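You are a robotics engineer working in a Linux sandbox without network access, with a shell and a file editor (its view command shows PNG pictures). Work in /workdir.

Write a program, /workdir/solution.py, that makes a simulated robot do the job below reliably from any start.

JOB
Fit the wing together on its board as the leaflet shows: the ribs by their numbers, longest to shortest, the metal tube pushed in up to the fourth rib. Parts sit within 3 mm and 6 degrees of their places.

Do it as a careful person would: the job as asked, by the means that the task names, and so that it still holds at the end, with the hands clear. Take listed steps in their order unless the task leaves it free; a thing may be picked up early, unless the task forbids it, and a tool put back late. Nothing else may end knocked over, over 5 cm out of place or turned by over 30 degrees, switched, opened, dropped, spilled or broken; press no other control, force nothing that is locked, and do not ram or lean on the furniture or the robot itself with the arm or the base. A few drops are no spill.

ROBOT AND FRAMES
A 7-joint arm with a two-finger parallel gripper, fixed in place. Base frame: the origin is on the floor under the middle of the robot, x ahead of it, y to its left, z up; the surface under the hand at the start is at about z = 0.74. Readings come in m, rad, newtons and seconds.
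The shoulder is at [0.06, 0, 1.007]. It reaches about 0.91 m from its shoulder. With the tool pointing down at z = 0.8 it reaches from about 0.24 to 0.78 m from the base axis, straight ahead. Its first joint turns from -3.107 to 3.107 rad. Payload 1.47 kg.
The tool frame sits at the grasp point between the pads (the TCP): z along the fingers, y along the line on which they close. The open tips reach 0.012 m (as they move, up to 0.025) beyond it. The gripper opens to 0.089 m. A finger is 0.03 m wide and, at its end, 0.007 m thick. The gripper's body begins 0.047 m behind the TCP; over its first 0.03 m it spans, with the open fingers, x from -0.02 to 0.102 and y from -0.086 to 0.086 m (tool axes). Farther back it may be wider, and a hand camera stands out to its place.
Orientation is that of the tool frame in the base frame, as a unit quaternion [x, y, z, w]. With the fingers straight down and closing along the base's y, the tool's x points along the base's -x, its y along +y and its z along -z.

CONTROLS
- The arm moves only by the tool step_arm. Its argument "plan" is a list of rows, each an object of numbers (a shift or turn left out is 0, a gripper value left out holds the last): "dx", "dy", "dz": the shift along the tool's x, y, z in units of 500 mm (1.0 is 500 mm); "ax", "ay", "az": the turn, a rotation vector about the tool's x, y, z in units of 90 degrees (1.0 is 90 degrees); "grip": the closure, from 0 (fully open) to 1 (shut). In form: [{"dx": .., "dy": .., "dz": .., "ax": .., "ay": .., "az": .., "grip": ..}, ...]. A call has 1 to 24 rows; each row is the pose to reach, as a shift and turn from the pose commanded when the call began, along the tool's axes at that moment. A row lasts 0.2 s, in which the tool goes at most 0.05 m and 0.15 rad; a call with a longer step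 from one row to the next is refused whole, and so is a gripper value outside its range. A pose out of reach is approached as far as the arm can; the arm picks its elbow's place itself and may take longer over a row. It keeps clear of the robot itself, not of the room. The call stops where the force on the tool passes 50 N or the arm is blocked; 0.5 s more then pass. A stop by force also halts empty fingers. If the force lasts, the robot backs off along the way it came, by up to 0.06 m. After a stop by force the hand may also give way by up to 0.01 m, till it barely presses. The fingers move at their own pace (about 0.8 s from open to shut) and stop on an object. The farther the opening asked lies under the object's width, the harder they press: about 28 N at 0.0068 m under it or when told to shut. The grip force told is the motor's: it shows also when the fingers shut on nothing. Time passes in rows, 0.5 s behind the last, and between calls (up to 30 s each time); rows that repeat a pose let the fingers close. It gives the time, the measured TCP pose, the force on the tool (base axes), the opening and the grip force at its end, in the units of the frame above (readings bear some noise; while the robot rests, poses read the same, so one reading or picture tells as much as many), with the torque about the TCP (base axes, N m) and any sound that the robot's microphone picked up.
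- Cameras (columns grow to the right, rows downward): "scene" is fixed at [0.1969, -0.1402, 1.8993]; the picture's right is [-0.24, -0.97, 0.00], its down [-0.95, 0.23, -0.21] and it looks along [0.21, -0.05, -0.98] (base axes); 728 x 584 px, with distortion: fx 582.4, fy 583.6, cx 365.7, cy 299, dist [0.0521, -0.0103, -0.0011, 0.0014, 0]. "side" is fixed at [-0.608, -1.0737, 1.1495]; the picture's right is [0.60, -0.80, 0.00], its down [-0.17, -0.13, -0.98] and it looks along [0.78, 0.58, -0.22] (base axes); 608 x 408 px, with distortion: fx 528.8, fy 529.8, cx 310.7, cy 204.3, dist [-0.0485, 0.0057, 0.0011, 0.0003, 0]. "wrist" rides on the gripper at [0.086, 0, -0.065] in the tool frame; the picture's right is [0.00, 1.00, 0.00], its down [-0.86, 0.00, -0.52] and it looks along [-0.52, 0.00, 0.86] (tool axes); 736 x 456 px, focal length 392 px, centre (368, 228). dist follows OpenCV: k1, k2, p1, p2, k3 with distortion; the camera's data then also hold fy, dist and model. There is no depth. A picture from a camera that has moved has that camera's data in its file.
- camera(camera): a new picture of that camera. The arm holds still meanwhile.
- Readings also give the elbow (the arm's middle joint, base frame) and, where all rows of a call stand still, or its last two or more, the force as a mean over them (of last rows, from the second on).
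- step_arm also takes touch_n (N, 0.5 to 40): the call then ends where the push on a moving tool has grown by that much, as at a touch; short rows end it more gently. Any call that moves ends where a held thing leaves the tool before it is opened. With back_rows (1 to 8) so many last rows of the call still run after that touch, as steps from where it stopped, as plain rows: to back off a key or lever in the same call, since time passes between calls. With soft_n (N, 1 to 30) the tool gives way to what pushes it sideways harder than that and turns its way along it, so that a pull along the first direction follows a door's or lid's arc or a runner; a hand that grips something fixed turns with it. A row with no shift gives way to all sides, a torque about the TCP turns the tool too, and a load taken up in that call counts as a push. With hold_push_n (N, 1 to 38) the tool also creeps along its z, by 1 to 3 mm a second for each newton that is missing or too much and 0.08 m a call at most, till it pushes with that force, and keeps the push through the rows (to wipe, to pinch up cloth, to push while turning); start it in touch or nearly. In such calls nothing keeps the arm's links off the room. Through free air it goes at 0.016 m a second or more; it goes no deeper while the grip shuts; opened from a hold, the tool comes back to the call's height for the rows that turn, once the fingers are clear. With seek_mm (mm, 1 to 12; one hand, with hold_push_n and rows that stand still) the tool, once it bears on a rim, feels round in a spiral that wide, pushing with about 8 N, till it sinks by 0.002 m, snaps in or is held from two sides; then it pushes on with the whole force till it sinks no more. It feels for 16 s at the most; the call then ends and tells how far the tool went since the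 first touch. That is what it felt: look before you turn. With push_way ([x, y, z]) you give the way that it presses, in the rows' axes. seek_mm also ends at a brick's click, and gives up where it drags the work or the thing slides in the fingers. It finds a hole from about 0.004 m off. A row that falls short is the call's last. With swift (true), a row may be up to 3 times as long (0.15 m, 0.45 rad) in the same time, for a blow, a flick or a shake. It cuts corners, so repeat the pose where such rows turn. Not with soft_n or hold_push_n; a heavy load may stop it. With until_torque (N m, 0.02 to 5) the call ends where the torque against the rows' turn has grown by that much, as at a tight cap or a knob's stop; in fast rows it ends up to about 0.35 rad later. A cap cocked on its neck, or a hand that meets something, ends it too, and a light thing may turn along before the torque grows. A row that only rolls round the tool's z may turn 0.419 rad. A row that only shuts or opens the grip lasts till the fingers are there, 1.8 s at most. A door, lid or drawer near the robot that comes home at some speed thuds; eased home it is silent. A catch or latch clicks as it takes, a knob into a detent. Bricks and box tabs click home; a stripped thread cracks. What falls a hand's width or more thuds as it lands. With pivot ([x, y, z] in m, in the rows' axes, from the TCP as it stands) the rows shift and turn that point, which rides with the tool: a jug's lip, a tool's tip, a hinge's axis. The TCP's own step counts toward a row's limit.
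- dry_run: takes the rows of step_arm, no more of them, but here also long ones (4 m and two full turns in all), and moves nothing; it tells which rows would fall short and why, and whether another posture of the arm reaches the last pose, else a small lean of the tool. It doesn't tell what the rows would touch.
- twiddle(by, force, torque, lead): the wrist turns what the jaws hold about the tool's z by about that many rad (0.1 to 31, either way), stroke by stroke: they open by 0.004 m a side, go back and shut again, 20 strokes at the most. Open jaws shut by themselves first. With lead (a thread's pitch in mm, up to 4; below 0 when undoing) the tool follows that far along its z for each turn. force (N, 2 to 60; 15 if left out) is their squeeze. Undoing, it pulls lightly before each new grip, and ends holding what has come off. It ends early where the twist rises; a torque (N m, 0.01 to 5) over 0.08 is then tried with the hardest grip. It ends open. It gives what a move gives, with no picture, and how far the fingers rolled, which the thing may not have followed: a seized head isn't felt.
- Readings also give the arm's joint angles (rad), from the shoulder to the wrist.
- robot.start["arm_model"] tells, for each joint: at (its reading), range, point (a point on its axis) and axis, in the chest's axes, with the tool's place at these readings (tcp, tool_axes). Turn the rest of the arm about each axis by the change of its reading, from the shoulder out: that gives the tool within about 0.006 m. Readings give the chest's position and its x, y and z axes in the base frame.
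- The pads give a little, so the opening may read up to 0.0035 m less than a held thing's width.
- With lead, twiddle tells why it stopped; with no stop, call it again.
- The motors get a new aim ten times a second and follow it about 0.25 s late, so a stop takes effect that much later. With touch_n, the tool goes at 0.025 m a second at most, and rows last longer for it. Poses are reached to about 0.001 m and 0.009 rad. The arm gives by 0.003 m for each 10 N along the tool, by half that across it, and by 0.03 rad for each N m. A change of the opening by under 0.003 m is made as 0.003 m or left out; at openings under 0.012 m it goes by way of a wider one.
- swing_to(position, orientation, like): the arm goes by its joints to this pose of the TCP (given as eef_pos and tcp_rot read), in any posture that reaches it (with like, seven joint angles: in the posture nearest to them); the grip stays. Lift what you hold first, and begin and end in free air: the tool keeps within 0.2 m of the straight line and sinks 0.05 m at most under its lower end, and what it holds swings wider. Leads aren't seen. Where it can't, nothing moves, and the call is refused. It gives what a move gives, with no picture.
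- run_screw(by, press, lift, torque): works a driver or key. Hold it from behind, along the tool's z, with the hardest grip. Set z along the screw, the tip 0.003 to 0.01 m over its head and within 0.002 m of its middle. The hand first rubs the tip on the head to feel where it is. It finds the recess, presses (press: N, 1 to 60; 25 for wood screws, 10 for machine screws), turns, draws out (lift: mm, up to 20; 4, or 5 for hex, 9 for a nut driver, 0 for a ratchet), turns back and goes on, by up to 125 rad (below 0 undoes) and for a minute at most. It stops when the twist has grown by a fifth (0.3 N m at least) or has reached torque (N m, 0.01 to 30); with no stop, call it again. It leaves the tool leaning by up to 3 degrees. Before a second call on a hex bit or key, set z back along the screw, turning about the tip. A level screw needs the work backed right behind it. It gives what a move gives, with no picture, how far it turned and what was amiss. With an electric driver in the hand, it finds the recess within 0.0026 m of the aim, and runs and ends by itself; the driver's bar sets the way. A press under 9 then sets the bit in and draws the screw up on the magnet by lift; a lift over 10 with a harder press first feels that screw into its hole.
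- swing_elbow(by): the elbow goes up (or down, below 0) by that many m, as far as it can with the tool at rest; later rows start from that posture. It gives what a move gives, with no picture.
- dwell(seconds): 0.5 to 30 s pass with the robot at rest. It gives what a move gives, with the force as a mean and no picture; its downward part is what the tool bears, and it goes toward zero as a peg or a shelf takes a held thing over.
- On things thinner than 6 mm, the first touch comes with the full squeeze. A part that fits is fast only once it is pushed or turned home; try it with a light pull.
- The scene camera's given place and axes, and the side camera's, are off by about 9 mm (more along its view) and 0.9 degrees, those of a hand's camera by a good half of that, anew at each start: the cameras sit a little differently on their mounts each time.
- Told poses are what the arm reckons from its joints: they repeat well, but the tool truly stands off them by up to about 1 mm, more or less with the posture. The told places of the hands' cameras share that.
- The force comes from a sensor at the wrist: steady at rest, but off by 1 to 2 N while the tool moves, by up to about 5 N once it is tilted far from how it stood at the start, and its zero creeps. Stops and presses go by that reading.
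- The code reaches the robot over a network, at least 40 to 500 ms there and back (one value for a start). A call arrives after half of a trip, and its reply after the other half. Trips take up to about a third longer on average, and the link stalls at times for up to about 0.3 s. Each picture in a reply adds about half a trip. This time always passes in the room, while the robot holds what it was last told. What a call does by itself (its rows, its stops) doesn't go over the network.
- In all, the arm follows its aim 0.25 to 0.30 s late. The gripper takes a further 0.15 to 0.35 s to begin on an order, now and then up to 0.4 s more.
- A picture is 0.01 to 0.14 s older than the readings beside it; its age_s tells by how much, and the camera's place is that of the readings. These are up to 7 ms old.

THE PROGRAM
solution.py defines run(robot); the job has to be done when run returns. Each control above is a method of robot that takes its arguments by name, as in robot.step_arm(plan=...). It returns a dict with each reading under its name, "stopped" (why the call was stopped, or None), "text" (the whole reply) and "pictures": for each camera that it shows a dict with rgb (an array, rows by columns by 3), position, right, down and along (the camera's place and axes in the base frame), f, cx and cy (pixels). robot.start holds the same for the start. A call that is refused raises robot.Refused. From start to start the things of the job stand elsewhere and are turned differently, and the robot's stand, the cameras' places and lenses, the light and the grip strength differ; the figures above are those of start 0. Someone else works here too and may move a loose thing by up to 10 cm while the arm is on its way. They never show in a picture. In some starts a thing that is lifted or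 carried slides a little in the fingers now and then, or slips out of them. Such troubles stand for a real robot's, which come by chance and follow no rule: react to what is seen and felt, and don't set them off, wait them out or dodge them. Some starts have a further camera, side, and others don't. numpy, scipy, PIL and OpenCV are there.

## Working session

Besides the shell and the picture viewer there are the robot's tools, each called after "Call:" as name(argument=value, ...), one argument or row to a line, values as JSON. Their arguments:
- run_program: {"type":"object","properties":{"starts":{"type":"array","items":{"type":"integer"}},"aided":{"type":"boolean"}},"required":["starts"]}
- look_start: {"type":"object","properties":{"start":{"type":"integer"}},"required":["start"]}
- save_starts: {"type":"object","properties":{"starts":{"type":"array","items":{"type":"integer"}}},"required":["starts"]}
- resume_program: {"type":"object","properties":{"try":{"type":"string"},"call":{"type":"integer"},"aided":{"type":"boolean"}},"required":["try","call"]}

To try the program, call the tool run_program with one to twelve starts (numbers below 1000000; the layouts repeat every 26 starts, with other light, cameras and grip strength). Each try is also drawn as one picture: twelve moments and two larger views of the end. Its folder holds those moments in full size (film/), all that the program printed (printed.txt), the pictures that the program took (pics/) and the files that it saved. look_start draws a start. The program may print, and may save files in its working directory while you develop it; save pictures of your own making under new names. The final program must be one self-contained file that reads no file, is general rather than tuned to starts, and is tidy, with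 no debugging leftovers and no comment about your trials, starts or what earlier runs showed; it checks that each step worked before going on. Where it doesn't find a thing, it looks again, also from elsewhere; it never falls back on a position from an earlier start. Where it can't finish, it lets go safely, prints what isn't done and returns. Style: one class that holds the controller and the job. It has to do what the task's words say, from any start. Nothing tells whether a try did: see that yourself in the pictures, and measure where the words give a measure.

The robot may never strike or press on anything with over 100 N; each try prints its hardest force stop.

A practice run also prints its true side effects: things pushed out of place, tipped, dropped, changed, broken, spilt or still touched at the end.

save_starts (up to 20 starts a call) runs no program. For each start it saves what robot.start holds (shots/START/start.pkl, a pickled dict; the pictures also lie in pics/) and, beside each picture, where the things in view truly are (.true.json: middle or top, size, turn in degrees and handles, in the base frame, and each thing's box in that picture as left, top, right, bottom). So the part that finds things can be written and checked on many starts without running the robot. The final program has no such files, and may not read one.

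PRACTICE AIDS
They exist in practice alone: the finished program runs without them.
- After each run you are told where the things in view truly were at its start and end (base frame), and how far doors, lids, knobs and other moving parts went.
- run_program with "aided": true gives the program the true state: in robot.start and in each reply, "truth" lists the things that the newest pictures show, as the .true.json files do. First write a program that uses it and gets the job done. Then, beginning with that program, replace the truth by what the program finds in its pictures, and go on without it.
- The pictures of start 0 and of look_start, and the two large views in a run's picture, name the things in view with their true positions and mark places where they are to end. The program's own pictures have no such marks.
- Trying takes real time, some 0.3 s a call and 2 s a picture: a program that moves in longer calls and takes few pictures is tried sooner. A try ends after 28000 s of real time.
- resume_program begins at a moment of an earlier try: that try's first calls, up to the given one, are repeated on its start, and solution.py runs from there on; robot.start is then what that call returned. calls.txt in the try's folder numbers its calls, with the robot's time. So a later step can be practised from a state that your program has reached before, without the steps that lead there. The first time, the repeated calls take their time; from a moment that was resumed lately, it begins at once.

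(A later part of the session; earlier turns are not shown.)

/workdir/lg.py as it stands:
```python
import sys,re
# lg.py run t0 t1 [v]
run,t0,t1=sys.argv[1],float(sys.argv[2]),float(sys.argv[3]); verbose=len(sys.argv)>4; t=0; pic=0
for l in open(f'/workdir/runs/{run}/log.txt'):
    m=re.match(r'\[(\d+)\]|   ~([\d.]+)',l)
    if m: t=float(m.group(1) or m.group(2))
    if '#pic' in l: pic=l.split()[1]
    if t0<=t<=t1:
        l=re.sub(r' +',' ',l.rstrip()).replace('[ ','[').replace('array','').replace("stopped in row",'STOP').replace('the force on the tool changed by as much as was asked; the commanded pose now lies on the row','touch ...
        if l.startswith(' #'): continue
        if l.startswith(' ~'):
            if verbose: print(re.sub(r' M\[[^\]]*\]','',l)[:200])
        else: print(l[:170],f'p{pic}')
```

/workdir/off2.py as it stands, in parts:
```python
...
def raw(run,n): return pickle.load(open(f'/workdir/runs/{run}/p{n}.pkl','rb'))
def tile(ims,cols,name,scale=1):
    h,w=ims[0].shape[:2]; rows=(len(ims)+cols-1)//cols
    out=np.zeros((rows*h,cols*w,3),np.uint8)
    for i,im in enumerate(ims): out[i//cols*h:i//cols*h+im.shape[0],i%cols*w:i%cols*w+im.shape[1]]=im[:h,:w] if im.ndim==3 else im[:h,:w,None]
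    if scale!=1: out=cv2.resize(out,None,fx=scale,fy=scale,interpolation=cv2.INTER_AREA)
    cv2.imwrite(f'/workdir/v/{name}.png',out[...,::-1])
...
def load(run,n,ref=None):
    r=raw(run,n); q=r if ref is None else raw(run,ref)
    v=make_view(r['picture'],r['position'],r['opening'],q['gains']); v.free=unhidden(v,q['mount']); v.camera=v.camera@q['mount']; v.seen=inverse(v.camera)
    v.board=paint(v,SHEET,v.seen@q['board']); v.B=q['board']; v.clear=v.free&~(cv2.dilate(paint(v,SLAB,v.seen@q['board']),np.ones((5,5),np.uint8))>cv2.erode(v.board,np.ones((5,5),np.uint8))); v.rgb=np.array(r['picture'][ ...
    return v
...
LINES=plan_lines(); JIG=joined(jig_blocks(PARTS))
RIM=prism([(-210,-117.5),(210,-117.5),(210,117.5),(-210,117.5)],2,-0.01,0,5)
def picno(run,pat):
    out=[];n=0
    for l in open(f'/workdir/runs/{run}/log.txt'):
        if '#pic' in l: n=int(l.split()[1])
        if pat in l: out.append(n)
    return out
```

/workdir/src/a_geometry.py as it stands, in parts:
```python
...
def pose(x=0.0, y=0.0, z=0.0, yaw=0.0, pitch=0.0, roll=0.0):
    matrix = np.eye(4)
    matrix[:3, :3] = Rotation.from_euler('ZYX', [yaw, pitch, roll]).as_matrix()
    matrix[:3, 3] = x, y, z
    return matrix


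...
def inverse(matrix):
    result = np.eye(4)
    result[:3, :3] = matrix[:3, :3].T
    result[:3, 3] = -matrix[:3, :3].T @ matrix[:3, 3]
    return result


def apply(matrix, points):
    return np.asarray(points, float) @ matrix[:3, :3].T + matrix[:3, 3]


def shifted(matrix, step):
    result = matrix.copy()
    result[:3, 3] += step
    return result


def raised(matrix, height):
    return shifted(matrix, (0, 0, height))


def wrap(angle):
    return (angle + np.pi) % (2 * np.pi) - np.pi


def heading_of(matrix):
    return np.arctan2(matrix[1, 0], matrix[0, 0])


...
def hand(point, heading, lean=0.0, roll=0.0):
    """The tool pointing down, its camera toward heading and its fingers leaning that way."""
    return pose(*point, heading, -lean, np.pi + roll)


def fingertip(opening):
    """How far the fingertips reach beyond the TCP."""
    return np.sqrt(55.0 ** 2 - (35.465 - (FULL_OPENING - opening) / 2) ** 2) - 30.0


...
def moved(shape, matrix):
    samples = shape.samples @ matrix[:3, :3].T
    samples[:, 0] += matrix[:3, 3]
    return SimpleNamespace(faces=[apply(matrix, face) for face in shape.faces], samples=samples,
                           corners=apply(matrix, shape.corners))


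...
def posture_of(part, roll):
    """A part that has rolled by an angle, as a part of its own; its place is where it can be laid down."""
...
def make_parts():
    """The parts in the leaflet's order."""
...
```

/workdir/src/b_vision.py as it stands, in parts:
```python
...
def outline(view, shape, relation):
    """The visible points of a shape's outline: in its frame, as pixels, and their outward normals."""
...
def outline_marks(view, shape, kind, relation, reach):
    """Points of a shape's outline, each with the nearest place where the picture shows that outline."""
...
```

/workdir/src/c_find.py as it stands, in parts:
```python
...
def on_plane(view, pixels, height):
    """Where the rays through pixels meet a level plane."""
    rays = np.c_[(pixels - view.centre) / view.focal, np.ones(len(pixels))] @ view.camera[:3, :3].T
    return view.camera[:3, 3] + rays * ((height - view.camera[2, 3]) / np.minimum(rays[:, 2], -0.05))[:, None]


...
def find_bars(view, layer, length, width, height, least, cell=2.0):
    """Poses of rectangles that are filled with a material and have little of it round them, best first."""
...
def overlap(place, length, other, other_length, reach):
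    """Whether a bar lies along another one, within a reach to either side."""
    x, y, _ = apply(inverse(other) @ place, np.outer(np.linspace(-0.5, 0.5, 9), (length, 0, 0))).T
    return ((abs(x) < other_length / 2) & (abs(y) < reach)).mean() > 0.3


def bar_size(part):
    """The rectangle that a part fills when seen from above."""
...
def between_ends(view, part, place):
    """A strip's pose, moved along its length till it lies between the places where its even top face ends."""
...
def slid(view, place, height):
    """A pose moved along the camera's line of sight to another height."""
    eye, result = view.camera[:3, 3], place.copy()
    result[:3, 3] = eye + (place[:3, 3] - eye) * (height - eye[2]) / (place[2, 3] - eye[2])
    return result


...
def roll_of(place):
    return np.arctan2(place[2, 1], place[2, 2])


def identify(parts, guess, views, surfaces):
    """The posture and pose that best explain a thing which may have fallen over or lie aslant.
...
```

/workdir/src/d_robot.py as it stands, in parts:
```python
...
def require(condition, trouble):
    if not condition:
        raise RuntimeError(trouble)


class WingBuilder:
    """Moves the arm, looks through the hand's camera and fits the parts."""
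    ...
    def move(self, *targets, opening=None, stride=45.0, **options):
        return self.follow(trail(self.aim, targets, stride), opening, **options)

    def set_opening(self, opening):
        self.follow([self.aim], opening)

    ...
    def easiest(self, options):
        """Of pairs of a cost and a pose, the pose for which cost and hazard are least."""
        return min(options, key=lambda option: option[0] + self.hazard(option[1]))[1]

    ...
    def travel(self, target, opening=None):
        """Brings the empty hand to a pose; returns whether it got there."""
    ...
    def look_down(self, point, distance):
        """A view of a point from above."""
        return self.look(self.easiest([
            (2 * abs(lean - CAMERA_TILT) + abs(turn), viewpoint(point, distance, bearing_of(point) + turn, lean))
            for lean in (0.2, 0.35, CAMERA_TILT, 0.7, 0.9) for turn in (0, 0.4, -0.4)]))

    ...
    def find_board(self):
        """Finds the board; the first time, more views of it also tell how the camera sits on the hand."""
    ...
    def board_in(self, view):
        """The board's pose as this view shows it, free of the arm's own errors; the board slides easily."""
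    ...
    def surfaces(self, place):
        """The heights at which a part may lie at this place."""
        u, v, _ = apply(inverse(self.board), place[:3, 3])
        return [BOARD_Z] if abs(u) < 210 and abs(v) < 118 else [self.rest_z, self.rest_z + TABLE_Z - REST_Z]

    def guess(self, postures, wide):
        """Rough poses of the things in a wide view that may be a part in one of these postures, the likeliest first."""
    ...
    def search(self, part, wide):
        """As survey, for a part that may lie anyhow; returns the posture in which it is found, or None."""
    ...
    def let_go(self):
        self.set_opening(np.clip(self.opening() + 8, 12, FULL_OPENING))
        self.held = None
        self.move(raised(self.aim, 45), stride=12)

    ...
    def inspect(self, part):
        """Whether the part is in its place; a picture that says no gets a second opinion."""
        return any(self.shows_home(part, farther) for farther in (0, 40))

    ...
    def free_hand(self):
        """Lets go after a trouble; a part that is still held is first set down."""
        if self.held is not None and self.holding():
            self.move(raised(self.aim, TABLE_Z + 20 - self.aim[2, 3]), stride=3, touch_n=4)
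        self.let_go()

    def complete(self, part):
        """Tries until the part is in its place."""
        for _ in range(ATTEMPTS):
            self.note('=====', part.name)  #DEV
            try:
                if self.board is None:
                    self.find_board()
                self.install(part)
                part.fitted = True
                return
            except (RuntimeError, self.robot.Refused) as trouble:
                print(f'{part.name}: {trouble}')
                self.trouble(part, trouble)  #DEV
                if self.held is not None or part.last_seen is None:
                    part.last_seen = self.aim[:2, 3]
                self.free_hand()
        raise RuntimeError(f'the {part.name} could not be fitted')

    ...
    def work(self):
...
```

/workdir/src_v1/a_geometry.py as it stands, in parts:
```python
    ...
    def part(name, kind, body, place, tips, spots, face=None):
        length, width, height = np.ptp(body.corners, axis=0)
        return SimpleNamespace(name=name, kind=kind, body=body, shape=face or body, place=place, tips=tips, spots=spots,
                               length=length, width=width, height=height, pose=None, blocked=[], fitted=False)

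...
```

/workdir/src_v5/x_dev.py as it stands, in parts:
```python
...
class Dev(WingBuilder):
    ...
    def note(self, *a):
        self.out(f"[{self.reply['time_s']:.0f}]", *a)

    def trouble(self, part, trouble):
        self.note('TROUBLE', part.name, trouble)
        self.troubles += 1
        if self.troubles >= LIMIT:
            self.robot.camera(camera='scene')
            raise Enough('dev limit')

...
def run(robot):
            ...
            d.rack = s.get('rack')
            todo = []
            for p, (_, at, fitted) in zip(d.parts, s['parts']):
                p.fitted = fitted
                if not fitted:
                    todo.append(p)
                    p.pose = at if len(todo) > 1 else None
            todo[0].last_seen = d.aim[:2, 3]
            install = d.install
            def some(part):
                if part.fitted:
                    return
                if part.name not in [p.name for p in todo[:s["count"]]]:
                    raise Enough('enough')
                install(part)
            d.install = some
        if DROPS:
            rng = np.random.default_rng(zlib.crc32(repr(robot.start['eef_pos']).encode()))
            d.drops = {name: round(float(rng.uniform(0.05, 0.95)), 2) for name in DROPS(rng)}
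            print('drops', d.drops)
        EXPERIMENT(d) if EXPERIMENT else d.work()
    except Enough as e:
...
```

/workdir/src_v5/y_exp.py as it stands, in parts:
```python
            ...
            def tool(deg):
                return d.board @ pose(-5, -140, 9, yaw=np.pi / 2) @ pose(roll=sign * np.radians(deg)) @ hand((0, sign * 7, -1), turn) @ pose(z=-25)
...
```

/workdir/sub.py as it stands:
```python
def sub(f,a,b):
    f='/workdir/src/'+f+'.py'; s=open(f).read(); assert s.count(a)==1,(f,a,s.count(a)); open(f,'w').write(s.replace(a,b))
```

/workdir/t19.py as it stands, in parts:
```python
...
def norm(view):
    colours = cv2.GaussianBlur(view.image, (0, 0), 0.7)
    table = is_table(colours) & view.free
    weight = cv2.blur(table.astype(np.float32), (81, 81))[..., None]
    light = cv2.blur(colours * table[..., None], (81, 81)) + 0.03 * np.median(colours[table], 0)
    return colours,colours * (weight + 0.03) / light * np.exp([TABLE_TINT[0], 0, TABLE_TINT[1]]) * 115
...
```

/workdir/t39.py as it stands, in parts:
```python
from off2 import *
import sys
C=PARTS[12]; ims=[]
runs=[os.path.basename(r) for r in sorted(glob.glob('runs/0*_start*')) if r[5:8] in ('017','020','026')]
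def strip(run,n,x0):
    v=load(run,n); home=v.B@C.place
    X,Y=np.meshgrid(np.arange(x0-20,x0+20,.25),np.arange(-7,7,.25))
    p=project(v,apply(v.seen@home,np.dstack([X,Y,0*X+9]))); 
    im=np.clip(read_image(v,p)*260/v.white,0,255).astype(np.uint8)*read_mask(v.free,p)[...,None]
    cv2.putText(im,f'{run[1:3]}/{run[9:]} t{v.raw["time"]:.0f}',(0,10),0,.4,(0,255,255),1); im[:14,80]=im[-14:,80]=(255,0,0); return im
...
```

View /workdir/v/a.png

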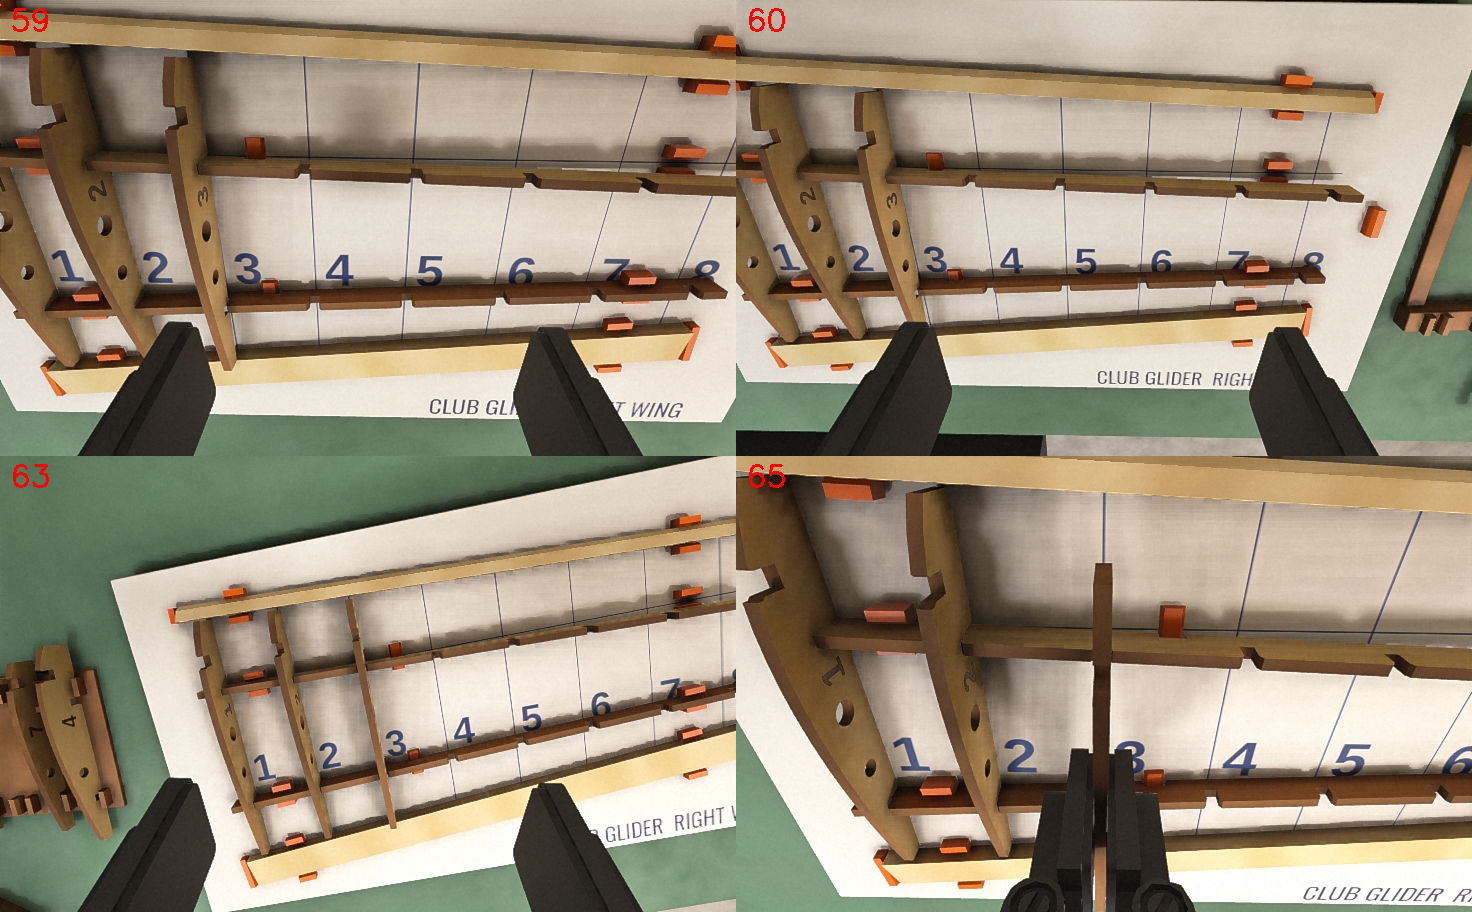

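```bash
cd /workdir && cat > t44.py <<'E'
import glob,re,numpy as np,collections
H=collections.defaultdict(list)
for r in sorted(glob.glob('runs/0*_start*')):
    if r[5:8] not in ('017','018','020','025','026'): continue
    name=None; seq=[]
    def flush():
        global seq
        hs=[s for s in seq if isinstance(s,float)]
        if hs:
            H[name.split()[0] if name.startswith('rib') else name].append(hs[0])
            if name.startswith('rib') and (len(hs)>1 or hs[0]>3): print(r[5:],name,*seq)
        seq=[]
    for l in open(r+'/log.txt'):
        if '=====' in l: flush(); name=l.split('===== ')[1].strip()
        if 'lowered' in l: seq.append(-float(re.search(r'lowered \[([^\]]*)\]',l).group(1).split()[2]))
        if 'inspected' in l and seq: seq.append('ins:'+l.split()[-1])
        if 'TROUBLE' in l and seq: seq.append(l.split(name)[1].strip()[:14])
    flush()
for k,v in H.items(): print(k,len(v),np.histogram(v,[-9,-1,0,1,2,3,4,5,6,8,10,13,30])[0])
E
python t44.py | cut -c1-150
```

```text
017_start17 rib 7 7.4 7.3 8.5 6.2 8.1 8.0 8.1 1.1 ins:1.3
017_start18 rib 3 9.6 9.1 -0.1 ins:0.3
017_start18 rib 4 6.1 7.8 7.6 -0.7 ins:0.8
017_start20 rib 8 4.0 -0.7 ins:0.8
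017_start24 rib 2 2.3 2.2 2.5 2.3 2.5 2.3 2.6 2.3 ins:1.1
018_start12 rib 2 13.0 it still lies 
018_start12 rib 2 16.6 16.7 16.5 16.5 16.6 16.5 ins:7.7 it does not si
018_start12 rib 2 19.5 19.0 19.1 19.5 19.1 19.3 ins:7.8 it does not si
018_start18 rib 2 6.9 6.9 7.6 7.4 7.4 7.3 ins:6.9 it does not si
018_start18 rib 2 11.6 10.8 10.8 10.9 10.6 10.1 ins:9.9 it does not si
018_start18 rib 2 5.5 6.4 4.7 8.4 4.3 ins:7.1 it does not si
018_start18 rib 2 7.9 7.9 7.8 8.1 8.1 7.6 ins:8.6 it does not si
018_start2 rib 1 5.6 5.8 5.5 5.3 5.4 5.9 ins:5.5 it does not si
018_start2 rib 1 5.6 5.4 5.4 5.6 6.5 5.4 ins:4.8 it does not si
018_start2 rib 1 5.3 5.1 5.2 3.5 ins:4.6 it does not si
018_start23 rib 1 3.3 ins:5.5 it does not si
018_start23 rib 1 6.6 6.0 6.4 6.1 6.9 6.9 ins:5.0 it does not si
018_start23 rib 1 8.1 7.4 8.1 7.8 8.2 7.6 ins:5.7 it does not si
018_start23 rib 1 6.2 6.3 4.0 ins:5.4 it does not si
020_start58 rib 8 5.9 2.3 ins:1.2
020_start59 rib 7 9.6 3.8 ins:0.4
020_start75 rib 6 7.3 6.2 11.3 11.2 11.3 5.1 ins:0.6
020_start76 rib 6 7.1 3.0 ins:0.3
025_start33 rib 3 3.7 ins:1.3
025_start33 rib 4 5.0 7.1 1.1 ins:0.2
025_start35 rib 1 5.0 4.5 9.2 9.5 9.9 4.4 ins:0.6
025_start35 rib 2 6.6 5.9 11.4 9.8 11.3 5.7 ins:0.7
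025_start35 rib 3 9.7 ins:1.1
025_start35 rib 6 5.3 ins:0.8
025_start36 rib 6 7.0 1.4 ins:0.3
025_start36 rib 8 7.8 1.0 ins:0.7 ins:0.7 ins:0.6
025_start37 rib 1 4.3 ins:0.7
025_start37 rib 6 7.0 0.7 ins:1.0
025_start39 rib 2 4.1 ins:0.6
025_start42 rib 6 6.5 7.0 0.8 ins:0.4
025_start57 rib 7 3.6 ins:0.9
025_start62 rib 5 3.4 ins:0.8
026_start0 rib 3 4.6 11.0 5.0 4.6 11.8 12.2 11.6 12.2 4.8 ins:8.8 ins:8.7 it does not si
026_start0 rib 3 11.5 11.3 11.5 11.5 11.4 11.5 11.6 11.4 11.2 ins:10.4 ins:2.5 it does not si
026_start11 rib 7 5.5 ins:0.5
026_start12 rib 2 9.8 ins:0.8
026_start13 rib 1 5.0 ins:0.4
026_start3 rib 1 4.6 ins:1.1
026_start4 rib 6 5.5 ins:0.4
026_start5 rib 5 4.9 ins:0.8
026_start6 rib 6 5.2 ins:0.9
026_start6 rib 7 4.4 ins:0.4
026_start6 rib 8 13.1 12.0 13.2 13.1 6.7 13.1 6.6 13.3 6.7 ins:1.2 ins:0.5 ins:0.4
026_start8 rib 2 3.4 ins:0.6
main spar 69 [ 2 16 40  1  7  1  0  0  1  1  0  0]
rear spar 61 [ 0  7 48  2  0  0  2  0  0  0  1  1]
leading edge 59 [ 2 28 21  3  0  0  0  1  2  1  1  0]
trailing edge 55 [ 0  0  3 30 17  3  0  1  0  1  0  0]
rib 388 [  3  59 259   7  11   6   7  12  13   5   2   4]
carbon spar 74 [ 2 28 23  3  1  4  3  2  5  3  0  0]
tip block 36 [ 0  0  0  0  0  0  0  1  0 20  8  7]
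```

```bash
cd /workdir && cp -r src src_v6 && python - <<'E'
from sub import sub
# tube: fingers stay clear of rib 1 also when they lean
sub('d_robot',"last = 64 + inverse(self.held)[0, 3]","last = 68 + apply(inverse(self.held), [(0, 0, 0), (0, 0, 25)])[:, 0].max()")
sub('d_robot',"self.travel(raised(shifted(tool, -62 * along), 30), 0)","self.travel(raised(shifted(tool, -72 * along), 30), 0)")
sub('d_robot',"self.move(shifted(tool, -62 * along), stride=4, touch_n=4)","self.move(shifted(tool, -72 * along), stride=4, touch_n=4)")
sub('d_robot',"'rib': 4.5,","'rib': 6.2,")
# postures
sub('a_geometry',"pose(-5, 40), 4, spar_spots, (90, -90))","pose(-5, 40), 4, spar_spots, (90, -90, 180))")
sub('a_geometry',"3.5, spar_spots, (90, -90)),","3.5, spar_spots,\n                  (90, -90, 180)),")
sub('a_geometry',"""        posture.material = 'rib'
    elif""","""        posture.material = 'rib'
        posture.place = pose(-5, 6, 8, roll=0.45) if abs(roll) > 2.5 else part.place
    elif part.kind == 'tip':
        posture.tips, posture.place = 5, pose(100, -99)
    elif""")
sub('c_find',"""    if abs(roll_of(place)) > 0.25 and part.kind == 'tip':
        posture.pose = place
        return posture
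""","""    if part.kind == 'tip' and place[2, 2] < 0.997:
        held = part if len(part.blocked) % 2 else posture_of(part, 0.0)
        held.pose = place
        return held
""")
sub('d_robot',"require(not held.roll, 'it still lies on its side')","require(not held.roll and held.place is part.place, 'it had fallen over and is laid down again')")
sub('d_robot',"""                room += 3 * sum(np.linalg.norm(tool[:2, 3] - point) < 16 for point in part.blocked)
""","""                room += sum(3 + 2 * (tool[:3, 2] @ other[:3, 2] > 0.97) for other in part.blocked
                            if np.linalg.norm((tool - other)[:2, 3]) < 16)
""")
sub('d_robot',"""        require(self.move(place @ pose(z=28) @ reach), 'the hand did not get to it')
        self.move(tool, stride=4, touch_n=5)
""","""        if self.move(place @ pose(z=28) @ reach):
            self.move(tool, stride=4, touch_n=5)
""")
sub('d_robot',"part.blocked.append(tool[:2, 3])","part.blocked.append(tool)")
sub('d_robot',"""        taken = [(self.board @ other.place, other.length, 14) for other in self.parts if other.fitted]
        for material, length, width in sorted({(posture.material, *bar_size(posture)) for posture in postures}):
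            racked = [(self.rack, 230, 60)] if material == 'rib' and length < 200 and self.rack is not None else []
            bars += [bar for bar in find_bars(wide, layers[material], length, width, 756, 0.35)[:8] if not any(
                overlap(bar, length, *other) for other in taken + racked + [(other, length, 14) for other in bars])]
""","""        for material, length, width in sorted({(posture.material, *bar_size(posture)) for posture in postures}):
            kinds = {'rib': ('rib', 'spar', 'edge'), 'face': ('edge',)}.get(material, (material,))
            taken = [(self.board @ other.place, other.length, 14) for other in self.parts
                     if other.fitted and other.kind in kinds] + [(bar, length, 14) for bar in bars]
            if material == 'rib' and length < 200 and self.rack is not None:
                taken.append((self.rack, 230, 60))
            bars += [bar for bar in find_bars(wide, layers[material], length, width, 756, 0.35)[:8]
                     if not any(overlap(bar, length, *other) for other in taken)]
""")
E
cat >> off2.py <<'E'
def builder(run,n):
    exec(open('/workdir/src/d_robot.py').read(),globals())
    r=raw(run,n); d=WingBuilder.__new__(WingBuilder); d.parts=make_parts(); d.board=d.bench=r['board']; d.rack=r.get('rack'); d.rest_z=r.get('rest_z',752); d.note=lambda *a:None
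    for p,(_,at,f) in zip(d.parts,r['parts']): p.pose,p.fitted=at,f
    d.jig=JIG; d.sheet=RIM; d.lines=LINES
    return d,[p for p in d.parts if not p.fitted][0]
E
cat > t45.py <<'E'
from off2 import *
for r in sorted(glob.glob('runs/0*_start*')):
    if r[5:8] not in ('018','025','026'): continue
    run=r[5:]; k=0
    for n in picno(run,'guesses'):
        v=load(run,n); d,p=builder(run,n)
        if p.kind not in ('rib','tip'): continue
        c=apply(inverse(v.B),on_plane(v,v.centre[None],740))[0]
        if abs(c[0])>200 or abs(c[1])>150: continue
        k+=1
        if k>3: break
        bars=d.guess([p,*p.fallen],v)
        print(run,n,p.name,[(*apply(inverse(v.B),b[:3,3])[:2].round().astype(int).tolist(),round(np.degrees(heading_of(inverse(v.B)@b)))) for b in bars],flush=True)
E
time python t45.py
```

```text
025_start30 73 tip block [(178, 14, 87)]
025_start30 78 tip block []
025_start30 84 tip block []
025_start33 54 rib 4 [(-223, 66, 96)]
025_start33 86 rib 6 [(293, 36, 93), (431, 93, -176), (434, -28, -177)]
025_start33 99 rib 6 [(63, 28, 93), (287, 37, 93), (343, -32, -178)]
025_start35 61 rib 6 [(69, 25, 90)]
026_start0 45 rib 2 [(232, -2, 93)]
026_start0 61 rib 3 [(-72, 22, 90), (-268, 18, -94), (233, -1, 93)]
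026_start0 68 rib 3 [(-71, -2, 90), (-267, 18, -94), (234, 0, 93)]
026_start1 59 rib 8 [(283, 88, -95), (-12, 35, -98)]
026_start1 68 rib 8 [(-13, 35, -96), (281, 89, 90)]
026_start1 94 rib 8 [(-12, 41, -94)]
026_start11 60 rib 7 [(-109, 42, 90), (231, 8, 90)]
026_start11 73 rib 7 [(232, 10, 90), (374, -72, 174), (-109, 39, -92)]
026_start11 107 rib 7 [(-111, 46, 90), (231, -16, 90)]
026_start3 54 rib 1 [(-134, 16, 93)]
026_start4 57 rib 6 [(-230, 46, 89), (-556, 28, 107)]
026_start4 66 rib 6 [(254, 81, 92), (59, 28, 101)]
026_start5 54 rib 5 [(26, 23, 89), (258, 14, 94)]
026_start5 82 tip block [(-126, -115, -147)]
026_start5 86 tip block [(-110, -141, -169)]
026_start6 57 rib 6 [(236, 65, 90), (65, 25, 94)]
026_start6 67 rib 7 [(-221, -9, -148)]
026_start6 76 rib 7 [(236, 62, 90), (111, 25, 94)]
026_start8 49 rib 2 [(-253, 43, 74)]
026_start9 75 tip block [(-137, -68, -143)]
026_start9 78 tip block [(-132, -77, 49)]
026_start9 84 tip block [(-141, -65, -143)]
real	2m46.077s
user	2m46.340s
sys	0m4.517s
```

```bash
cd /workdir && cat > t46.py <<'E'
from off2 import *
def draw(v,posture,place):
    im=v.rgb.copy()
    pts,px,nr=outline(v,posture.shape,v.seen@place)
    for q in px: cv2.circle(im,tuple(np.round(q).astype(int).tolist()),1,(255,0,0),-1)
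    m=outline_marks(v,posture.shape,posture.material,v.seen@place,2)
    for q in m[1]: cv2.circle(im,tuple(np.round(q).astype(int).tolist()),1,(0,0,255),-1)
    return im
ims=[]
for run,w,c in [('026_start11',68,69),('026_start2',13,16),('026_start2',23,26),('026_start2',13,14),('026_start2',23,24),('020_start59',16,17),('025_start33',16,17),('018_start16',25,26),('018_start7',12,13)]:
    wide,close,above=load(run,w),load(run,c),load(run,c+1); d,p=builder(run,w)
    bars=d.guess([p,*p.fallen],wide)
    if not bars: print(run,'no bars'); continue
    mid=on_plane(above,above.centre[None],756)[0]
    bar=min(bars,key=lambda b:np.linalg.norm(b[:3,3]-mid))
    alike=[o for o in d.parts if not o.fitted and o.pose is None and (o.kind==p.kind or {o.kind,p.kind}=={'spar','edge'})]
    s=d.surfaces(bar)
    f,place,share=identify(alike,bar,[above,close],s+[s[0]+14])
    print(run,c,f.name,round(np.degrees(f.roll)),place[:3,3].round(1),np.degrees(Rotation.from_matrix(place[:3,:3]).as_euler('ZYX')).round(1),round(share,2),flush=True)
    if len(ims)<4: ims+=[draw(close,f,place),draw(above,f,place)]
tile(ims,2,'a')
E
time python t46.py
```

```text
026_start11 69 rib 7 90 [477.3  50.3 773.9] [2.5 0.6 2.1] 0.33
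026_start2 16 main spar 180 [606.5 270.3 740.1] [39.4 -0.1 -0. ] 0.83
026_start2 26 main spar 180 [394.7 403.4 762.1] [-45.    0.7   0. ] 0.88
026_start2 14 leading edge 0 [701.4   8.2 740.8] [-135.6    0.1    0.2] 0.53
026_start2 24 rear spar 0 [652.7 224.6 752.5] [45.9  0.   0. ] 0.84
020_start59 17 main spar 0 [640.7 241.6 739.8] [43.1  0.1 -0. ] 0.98
025_start33 17 main spar 0 [640.5 242.  740. ] [43.1  0.  -0. ] 0.88
018_start16 26 rear spar 180 [372.1 259.5 772.3] [138.1  -0.1  -0.3] 0.58
018_start7 13 main spar 0 [640.5 241.6 740.4] [43.   0.1 -0.2] 0.98
real	1m4.139s
user	1m5.363s
sys	0m1.276s
```

View /workdir/v/a.png

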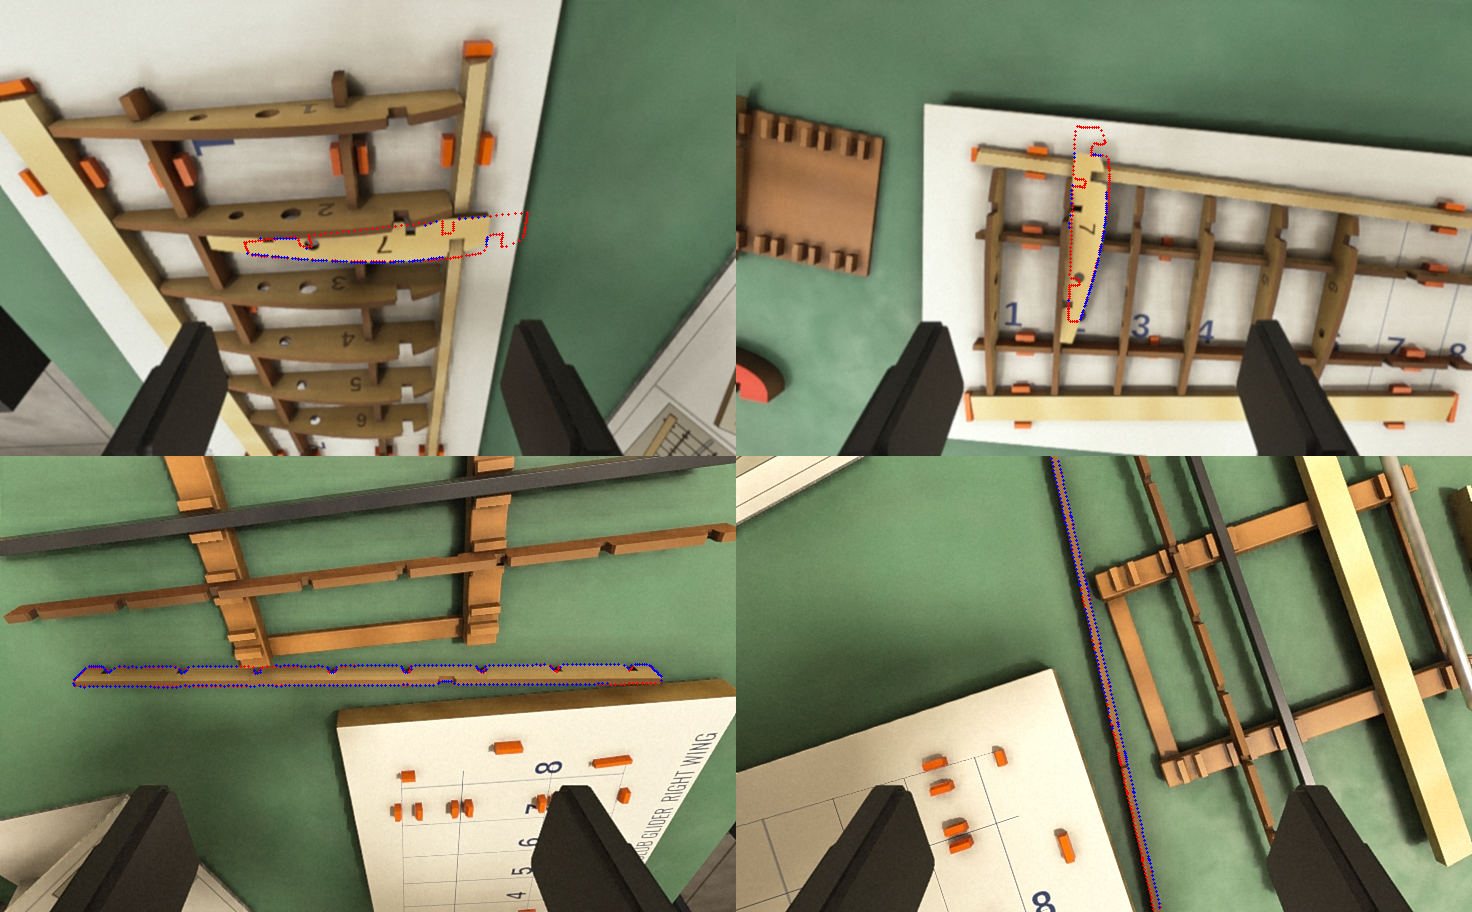

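```bash
cd /workdir && python - <<'E'
from sub import sub
sub('c_find',"def identify(parts, guess, views, surfaces):","def identify(parts, wide, guess, views, surfaces):")
sub('c_find',"""    options = []
    for posture, surface, turn in product([p for part in parts for p in (part, *part.fallen)], surfaces, (0, np.pi)):
        place = raised(slid(views[0], guess, surface + posture.height / 2), -posture.height / 2) @ pose(yaw=turn)
        roll = 200 if posture.material in ('face', 'tip') else 5
        place, count = fit(posture, place, views, [4, 3, 4, roll, 40, 20], (14, 14, 8, 4, 2.5, 2))
        options.append((count * (abs(roll_of(place)) < 1.15), posture, place))
    count, posture, place = max(options, key=lambda option: option[0])
""","""    def trial(posture, start):
        roll = 200 if posture.material in ('face', 'tip') else 5
        place, count = fit(posture, start, views, [4, 3, 4, roll, 40, 20], (14, 14, 8, 4, 2.5, 2))
        return count * (abs(roll_of(place)) < 1.15), posture, place

    options = [trial(posture, raised(slid(wide, guess, surface + posture.height / 2), -posture.height / 2) @ pose(yaw=turn))
               for part in parts for posture in (part, *part.fallen) for surface in surfaces for turn in (0, np.pi)]
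    options = sorted(options, key=lambda option: -option[0])[:3]
    options += [trial(posture, place @ pose(step)) for _, posture, place in options for step in (-24, -12, 0, 12, 24)]
    count, posture, place = max(options, key=lambda option: option[0])
""")
sub('d_robot',"identify(alike, bar, [above, close]","identify(alike, wide, bar, [above, close]")
sub('d_robot',"if found.name == part.name and share > 0.4 and","if found.name == part.name and share > (0.25 if part.kind == 'tube' else 0.4) and")
E
sed -i 's/identify(alike,bar,/identify(alike,wide,bar,/' t46.py
python - <<'E'
s=open('/workdir/t46.py').read()
a=s.index('for run,w,c in'); b=s.index('\n',a)
s=s[:a]+"import sys\nfor run,w,c in eval(sys.argv[1]):"+s[b:]
open('/workdir/t46.py','w').write(s)
E
time python t46.py "[('026_start11',68,69),('018_start16',25,26)]"
```

```text
026_start11 69 rib 7 90 [461.5  51.6 773.8] [0.  0.  0.2] 0.79
018_start16 26 rear spar 0 [383.2 249.7 772.3] [-41.9   0.1   0.5] 0.82
real	0m11.727s
user	0m12.343s
sys	0m0.313s
```

View /workdir/v/a.png

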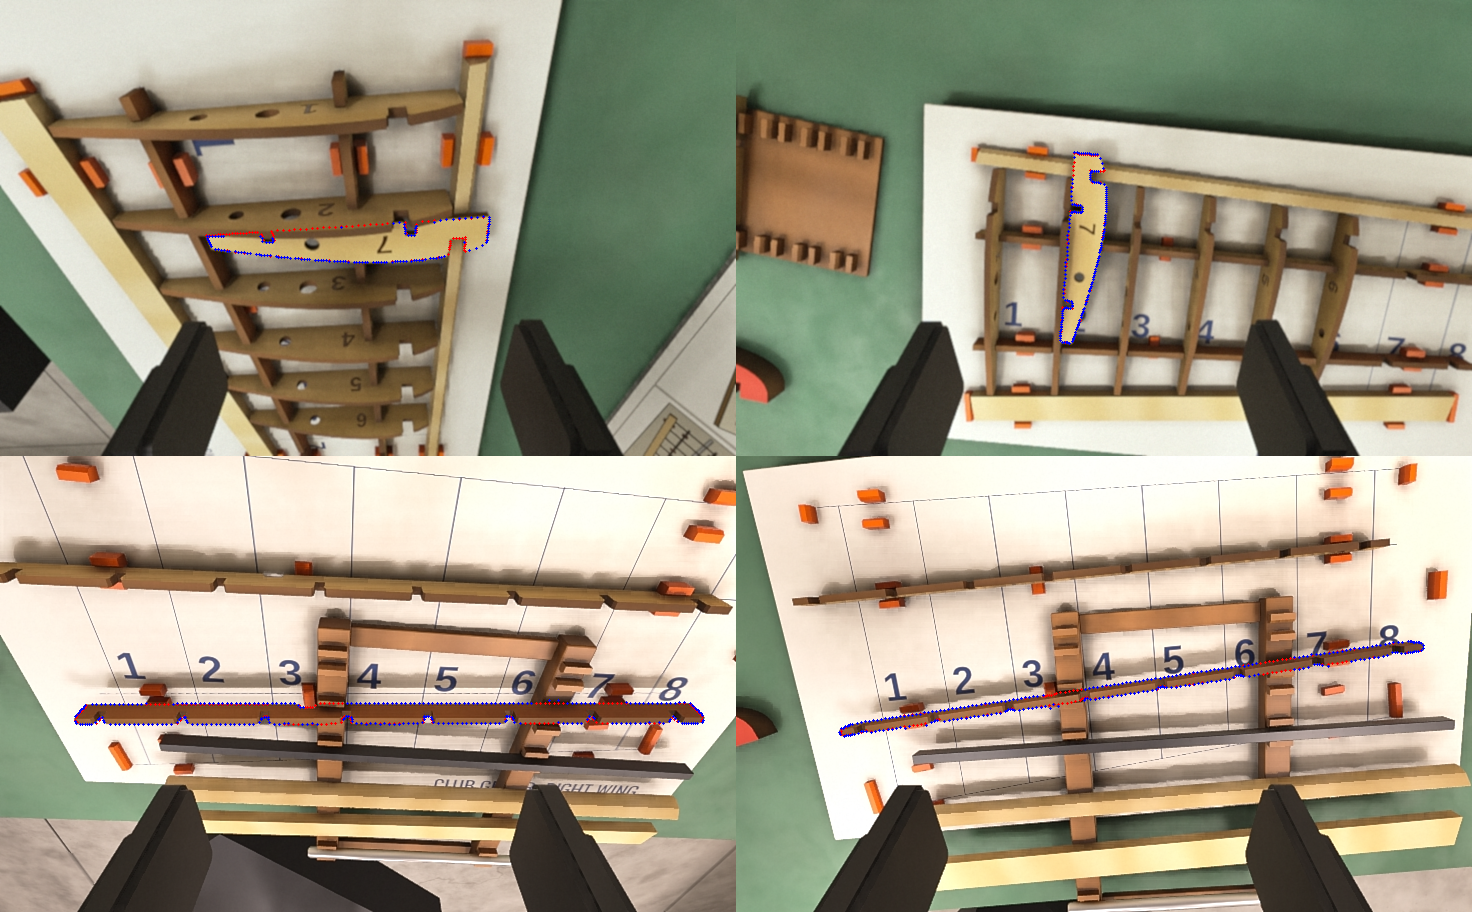

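```bash
cd /workdir && python - <<'E'
from sub import sub
sub('c_find',"def between_ends(view, part, place):","def between_ends(view, part, place, reach=60):")
sub('c_find',"along = np.arange(-part.length / 2 - 60, part.length / 2 + 60.1, 0.25)","along = np.arange(-part.length / 2 - reach, part.length / 2 + reach + 0.1, 0.25)")
sub('c_find',"np.arange(481)","np.arange(8 * reach + 1)")
sub('d_robot',"""    def thread(self, part):""","""    def slide_back(self, part):
        \"\"\"Slides the carbon spar to its place, as it creeps along its notches; returns whether it is there.\"\"\"
        for _ in range(5):
            view = self.look_down(apply(self.board @ part.place, (-125, 0, 0)), 200)
            home = self.board_in(view) @ part.place
            shift = apply(inverse(home), between_ends(view, part, home, 14)[:3, 3])[0]
            self.note('crept', round(shift, 1))  #DEV
            if abs(shift) < 1.4:
                return True
            step = np.clip(shift, -6, 6)
            tool = self.upright_hand(home @ pose(step / 2), fingertip(part.width) + part.tips + 1)
            require(self.travel(raised(tool, 25), part.width + 9), 'the hand did not get to it')
            if self.move(tool, stride=4, touch_n=5):
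                self.set_opening(0)
                self.move(shifted(tool, -step * home[:3, 0]), stride=0.7, touch_n=4)
            self.let_go()
        return abs(shift) < 2.5

    def thread(self, part):""")
sub('d_robot',"""    def route(self""","""    def upright_hand(self, place, height):
        \"\"\"The tool at a height over a pose, closing across it, whichever way round is easier.\"\"\"
        return self.easiest([(0.1 * abs(wrap(heading_of(place) + turn - heading_of(self.aim))),
                              place @ hand((0, 0, height), turn)) for turn in (0, np.pi)])

    def route(self""")
sub('d_robot',"""        top = self.board @ part.place @ pose(*point)
        tool = self.easiest([(0.1 * abs(wrap(heading_of(top) + turn - heading_of(self.aim))),
                              top @ hand((0, 0, fingertip(0)), turn)) for turn in (0, np.pi)])
""","""        tool = self.upright_hand(self.board @ part.place @ pose(*point), fingertip(0))
""")
sub('d_robot',"""        tool = self.easiest([(0.1 * abs(wrap(heading_of(end) + turn - heading_of(self.aim))),
                              end @ hand((0, 0, fingertip(0)), turn)) for turn in (0, np.pi)])
        along = end[:3, 0]
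""","""        tool, along = self.upright_hand(end, fingertip(0)), end[:3, 0]
""")
sub('d_robot',"""        require(all(abs(height) < 2.3 for height in heights) and self.inspect(part), 'it does not sit in its place')
""","""        require(all(abs(height) < 2.3 for height in heights), 'it stands too high')
        require((part.kind != 'carbon' or self.slide_back(part)) and self.inspect(part), 'it does not sit in its place')
""")
sub('d_robot',"""        for part in self.parts:
            if part.fitted and part.kind in ('edge', 'tip') and not self.inspect(part):
""","""        checks = {'edge': self.inspect, 'tip': self.inspect, 'carbon': self.slide_back}
        for part in self.parts:
            if part.fitted and part.kind in checks and not checks[part.kind](part):
""")
E
grep -n "review" -A14 src/d_robot.py | head -60
```

```text
648:    def review(self):
649-        """Looks again at the parts that later ones can jolt out of place, and fits those anew that have moved."""
650-        checks = {'edge': self.inspect, 'tip': self.inspect, 'carbon': self.slide_back}
651-        for part in self.parts:
652-            if part.fitted and part.kind in checks and not checks[part.kind](part):
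653-                print(f'{part.name}: it has left its place')
654-                part.fitted, part.last_seen = False, (self.board @ part.place)[:2, 3]
655-                if part.kind == 'edge':
656-                    part.spots = {44 * bay: abs(bay) / 4 for bay in range(-2, 3)}
657-                self.complete(part)
658-
659-    def work(self):
660-        try:
661-            for part in self.parts:
662-                self.complete(part)
--
664:                    self.review()
665-        except (RuntimeError, self.robot.Refused) as trouble:
666-            print(f'Stopped: {trouble}.')
667-        self.move(raised(self.aim, max(0.0, 950 - self.aim[2, 3])), opening=FULL_OPENING)
668-        missing = [part.name for part in self.parts if not part.fitted]
669-        print('Not done: ' + ', '.join(missing) if missing else 'The wing is assembled.')
```

```bash
cd /workdir && python - <<'E'
from sub import sub
s=open('/workdir/src/d_robot.py').read()
a=s.index("    def complete(self, part):"); b=s.index("    def work(self):")
s=s[:a]+'''    def persist(self, step, part):
        """Does a step with a part, again after each trouble; returns what the step returns."""
        for _ in range(ATTEMPTS):
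            self.note('=====', part.name)  #DEV
            try:
                if self.board is None:
                    self.find_board()
                return step(part)
            except (RuntimeError, self.robot.Refused) as trouble:
                print(f'{part.name}: {trouble}')
                self.trouble(part, trouble)  #DEV
                if self.held is not None or part.last_seen is None:
                    part.last_seen = self.aim[:2, 3]
                self.free_hand()
        raise RuntimeError(f'the {part.name} could not be fitted')

    def complete(self, part):
        part.fitted = False
        self.persist(self.install, part)
        part.fitted = True

    def review(self):
        """Looks again at the parts that later ones can jolt out of place, and fits those anew that have moved."""
        checks = {'edge': self.inspect, 'tip': self.inspect, 'carbon': self.slide_back}
        for part in self.parts:
            if part.fitted and part.kind in checks and not self.persist(checks[part.kind], part):
                print(f'{part.name}: it has left its place')
                part.last_seen = (self.board @ part.place)[:2, 3]
                if part.kind == 'edge':
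                    part.spots = {44 * bay: abs(bay) / 4 for bay in range(-2, 3)}
                self.complete(part)

'''+s[b:]
open('/workdir/src/d_robot.py','w').write(s)
sub('x_dev',"""            install = d.install
            def some(part):
                if part.fitted:
                    return
""","""            install = d.install
            done = [p.name for p in d.parts if p.fitted]
            def some(part):
                if part.name in done:
                    return done.remove(part.name)
""")
E
tail -3 runs/026_start4/calls.txt; grep -c . runs/026_start4/calls.txt; python lg.py 026_start4 1000 1100; python mkresume.py 026_start4 101 1; cat >> solution.py <<'E'
def EXPERIMENT(d):
    print(d.slide_back(d.parts[12]))
    d.move(raised(d.aim, 100))
E
```

```text
677 1039.8 s dwell
678 1040.0 s camera
679 1041.4 s step_arm
679
[1001] board [-0.06 0.01 0.07 -0.02 0.09 -0.62] 397 p101
[1020] pushed -1.5 p101
[1030] board [0.11 0.35 0.15 -0.01 0.03 0.18] 304 p102
[1030] inspected leading edge [0. -0.2 -0.1 -0. -1.8 3.5] 223 0.9 p102
[1034] board [-0.14 -0.36 0.23 -0.18 0.12 -0.3 ] 316 p103
[1034] inspected trailing edge [0. -0.3 -0.9 0. 0. 1.5] 197 1.0 p103
[1040] board [0.18 -0.04 0.24 0. -0.19 0.85] 250 p104
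[1040] inspected tip block [0. 0.2 0.1 0. -0. -0.7] 156 0.3 p104
```

Call:
resume_program(
  try="026_start4",
  call=679,
)

```text
start 4: the program ran to its end; ended at 1074 s after 19 calls; force stops 0; side effects: none; picture: runs/027_start4/film.png
truly, at the start (base frame, m): main spar middle [0.661, 0.213, 0.759], turned 48.0 degrees; rear spar middle [0.685, 0.192, 0.758], turned 48.0 degrees; leading edge middle [0.731, 0.149, 0.759], turned 48.0 degrees; trailing edge middle [0.761, 0.123, 0.756], turned 48.0 degrees; carbon spar middle [0.707, 0.17, 0.756], turned 48.0 degrees; joiner tube middle [0.792, 0.096, 0.756], turned 48.0 degrees; plywood rib middle [0.17, 0.645, 0.757], turned -28.0 degrees; plywood rib middle [0.239, 0.608, 0.757], turned -28.0 degrees; plywood rib middle [0.124, 0.67, 0.756], turned -28.0 degrees; plywood rib middle [0.285, 0.584, 0.756], turned -28.0 degrees; plywood rib middle [0.193, 0.633, 0.756], turned -28.0 degrees; plywood rib middle [0.147, 0.658, 0.755], turned -28.0 degrees; plywood rib middle [0.262, 0.596, 0.755], turned -28.0 degrees; plywood rib middle [0.216, 0.621, 0.754], turned -28.0 degrees; wing tip block middle [0.02, 0.763, 0.748], turned 153.0 degrees; rib rack middle [0.205, 0.627, 0.745], turned -28.0 degrees
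truly, at the end (base frame, m): main spar middle [0.432, 0.367, 0.767], turned -45.0 degrees; rear spar middle [0.385, 0.319, 0.766], turned -42.0 degrees; leading edge middle [0.462, 0.398, 0.767], turned -47.0 degrees; trailing edge middle [0.353, 0.29, 0.764], turned -39.0 degrees; carbon spar middle [0.445, 0.382, 0.777], turned -45.0 degrees; joiner tube middle [0.336, 0.425, 0.772], turned -45.0 degrees; plywood rib middle [0.298, 0.451, 0.773], turned -45.0 degrees; plywood rib middle [0.33, 0.421, 0.773], turned -45.0 degrees; plywood rib middle [0.362, 0.391, 0.772], turned -45.0 degrees; plywood rib middle [0.394, 0.361, 0.772], turned -45.0 degrees; plywood rib middle [0.426, 0.331, 0.772], turned -45.0 degrees; plywood rib middle [0.458, 0.301, 0.771], turned -45.0 degrees; plywood rib middle [0.49, 0.27, 0.771], turned -45.0 degrees; plywood rib middle [0.522, 0.24, 0.77], turned -45.0 degrees; wing tip block middle [0.539, 0.225, 0.776], turned -46.0 degrees; building board middle [0.407, 0.336, 0.753], turned -45.0 degrees
True
```

```bash
cd /workdir && python lg.py 027_start4 0 1200 v | cut -c1-170; python -c "
from off2 import *
ims=[raw('026_start4',104)['picture']['rgb']]+[raw('027_start4',n)['picture']['rgb'] for n in (1,2)]
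ims.append(cv2.resize(cv2.imread(sorted(glob.glob('runs/027_start4/film/*'))[-1])[...,::-1],(736,456)))
tile([np.array(i) for i in ims],2,'a')"; ls runs/027_start4/film
```

```text
 ~1044.4 at [335.3 436.4 875.1] h58 e[-0.5 1.2 1.1 -6.1 -0.1 1.1] F[0.4, 0.4, 0.7] o88.8 g0.1
 ~1047.3 at [335.3 436.4 875.1] h58 e[0.1 0.2 0.3 -0.1 1. 2.7] F[0.7, -0.6, 0.9] o88.8 g0.1 swing
 ~1048.2 at [335.3 436.4 875.1] h58 e[0.2 0.2 0.2 -0.1 1. 2.7] F[0.5, -0.5, 0.7] o88.8 g0.0
[1049] board [0.13 -0.03 -0.05 0.05 -0.04 -0.88] 253 p1
[1049] crept 3.7 p1
 ~1052.8 at [447. 380.2 865. ] h135 e[-0.3 0. 0.5 2.2 -0.2 -2.5] F[0.6, -0.7, 0.7] o15.6 g0.1
 ~1055.2 at [447. 380.2 865. ] h135 e[0.2 0.5 0. 4.8 0.9 -0.6] F[0.6, -0.4, 1.1] o15.6 g0.0 swing
 ~1056.2 at [447. 380.2 825.1] h135 e[0.3 -0.3 0.5 1.4 -2. -0.7] F[0.8, -0.1, 1.2] o15.6 g0.1
 ~1058.3 at [447. 380.2 800.1] h135 e[0. 0.2 0.1 1.4 -2. -0.7] F[0.5, 0.0, 1.3] o15.6 g0.0 {5}
 ~1059.8 at [447. 380.2 800.1] h135 e[-0.1 0.1 0.2 1.4 -2. -0.7] F[0.6, -0.3, 1.5] o6.0 g23.9
 ~1061.7 at [444.3 382.8 800.2] h135 e[0.4 -0. 0.1 1.4 -2. -0.7] F[0.7, -0.3, 1.4] o6.0 g24.7 {4}
 ~1062.9 at [444.3 382.8 800.2] h135 e[0.4 -0.1 0.1 1.4 -2. -0.7] F[0.5, -0.4, 1.2] o14.0 g0.0
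 ~1064.4 at [444.3 382.8 845.2] h135 e[0.1 -0.2 0.2 -0.4 -1.3 -0.7] F[0.8, -0.2, 2.0] o14.0 g0.0
 ~1067.7 at [335.4 436.3 875.1] h58 e[-0.1 -0.3 0.4 2.2 -0.8 -1.6] F[0.3, -0.1, 1.3] o88.8 g0.1
 ~1070.1 at [335.4 436.3 875.1] h58 e[-0.2 -0.4 -0.1 -3.9 2.4 -3.3] F[0.9, -0.4, 0.9] o88.8 g0.0 swing
 ~1071.0 at [335.4 436.3 875.1] h58 e[-0.4 -0.4 0.1 -3.9 2.4 -3.3] F[0.6, -0.4, 1.1] o88.8 g0.0
[1072] board [-0.21 0.02 0.05 0.03 0.05 -0.08] 256 p2
[1072] crept 0.0 p2
 ~1073.7 at [335.4 436.3 975.1] h58 e[-0.2 -0.3 -0.1 2.4 -2.7 1.3] F[-0.4, -0.4, 0.7] o88.8 g0.0
00_0s.png
01_40s.png
02_84s.png
03_123s.png
04_172s.png
05_240s.png
06_375s.png
07_515s.png
08_671s.png
09_785s.png
10_925s.png
11_1074s.png
```

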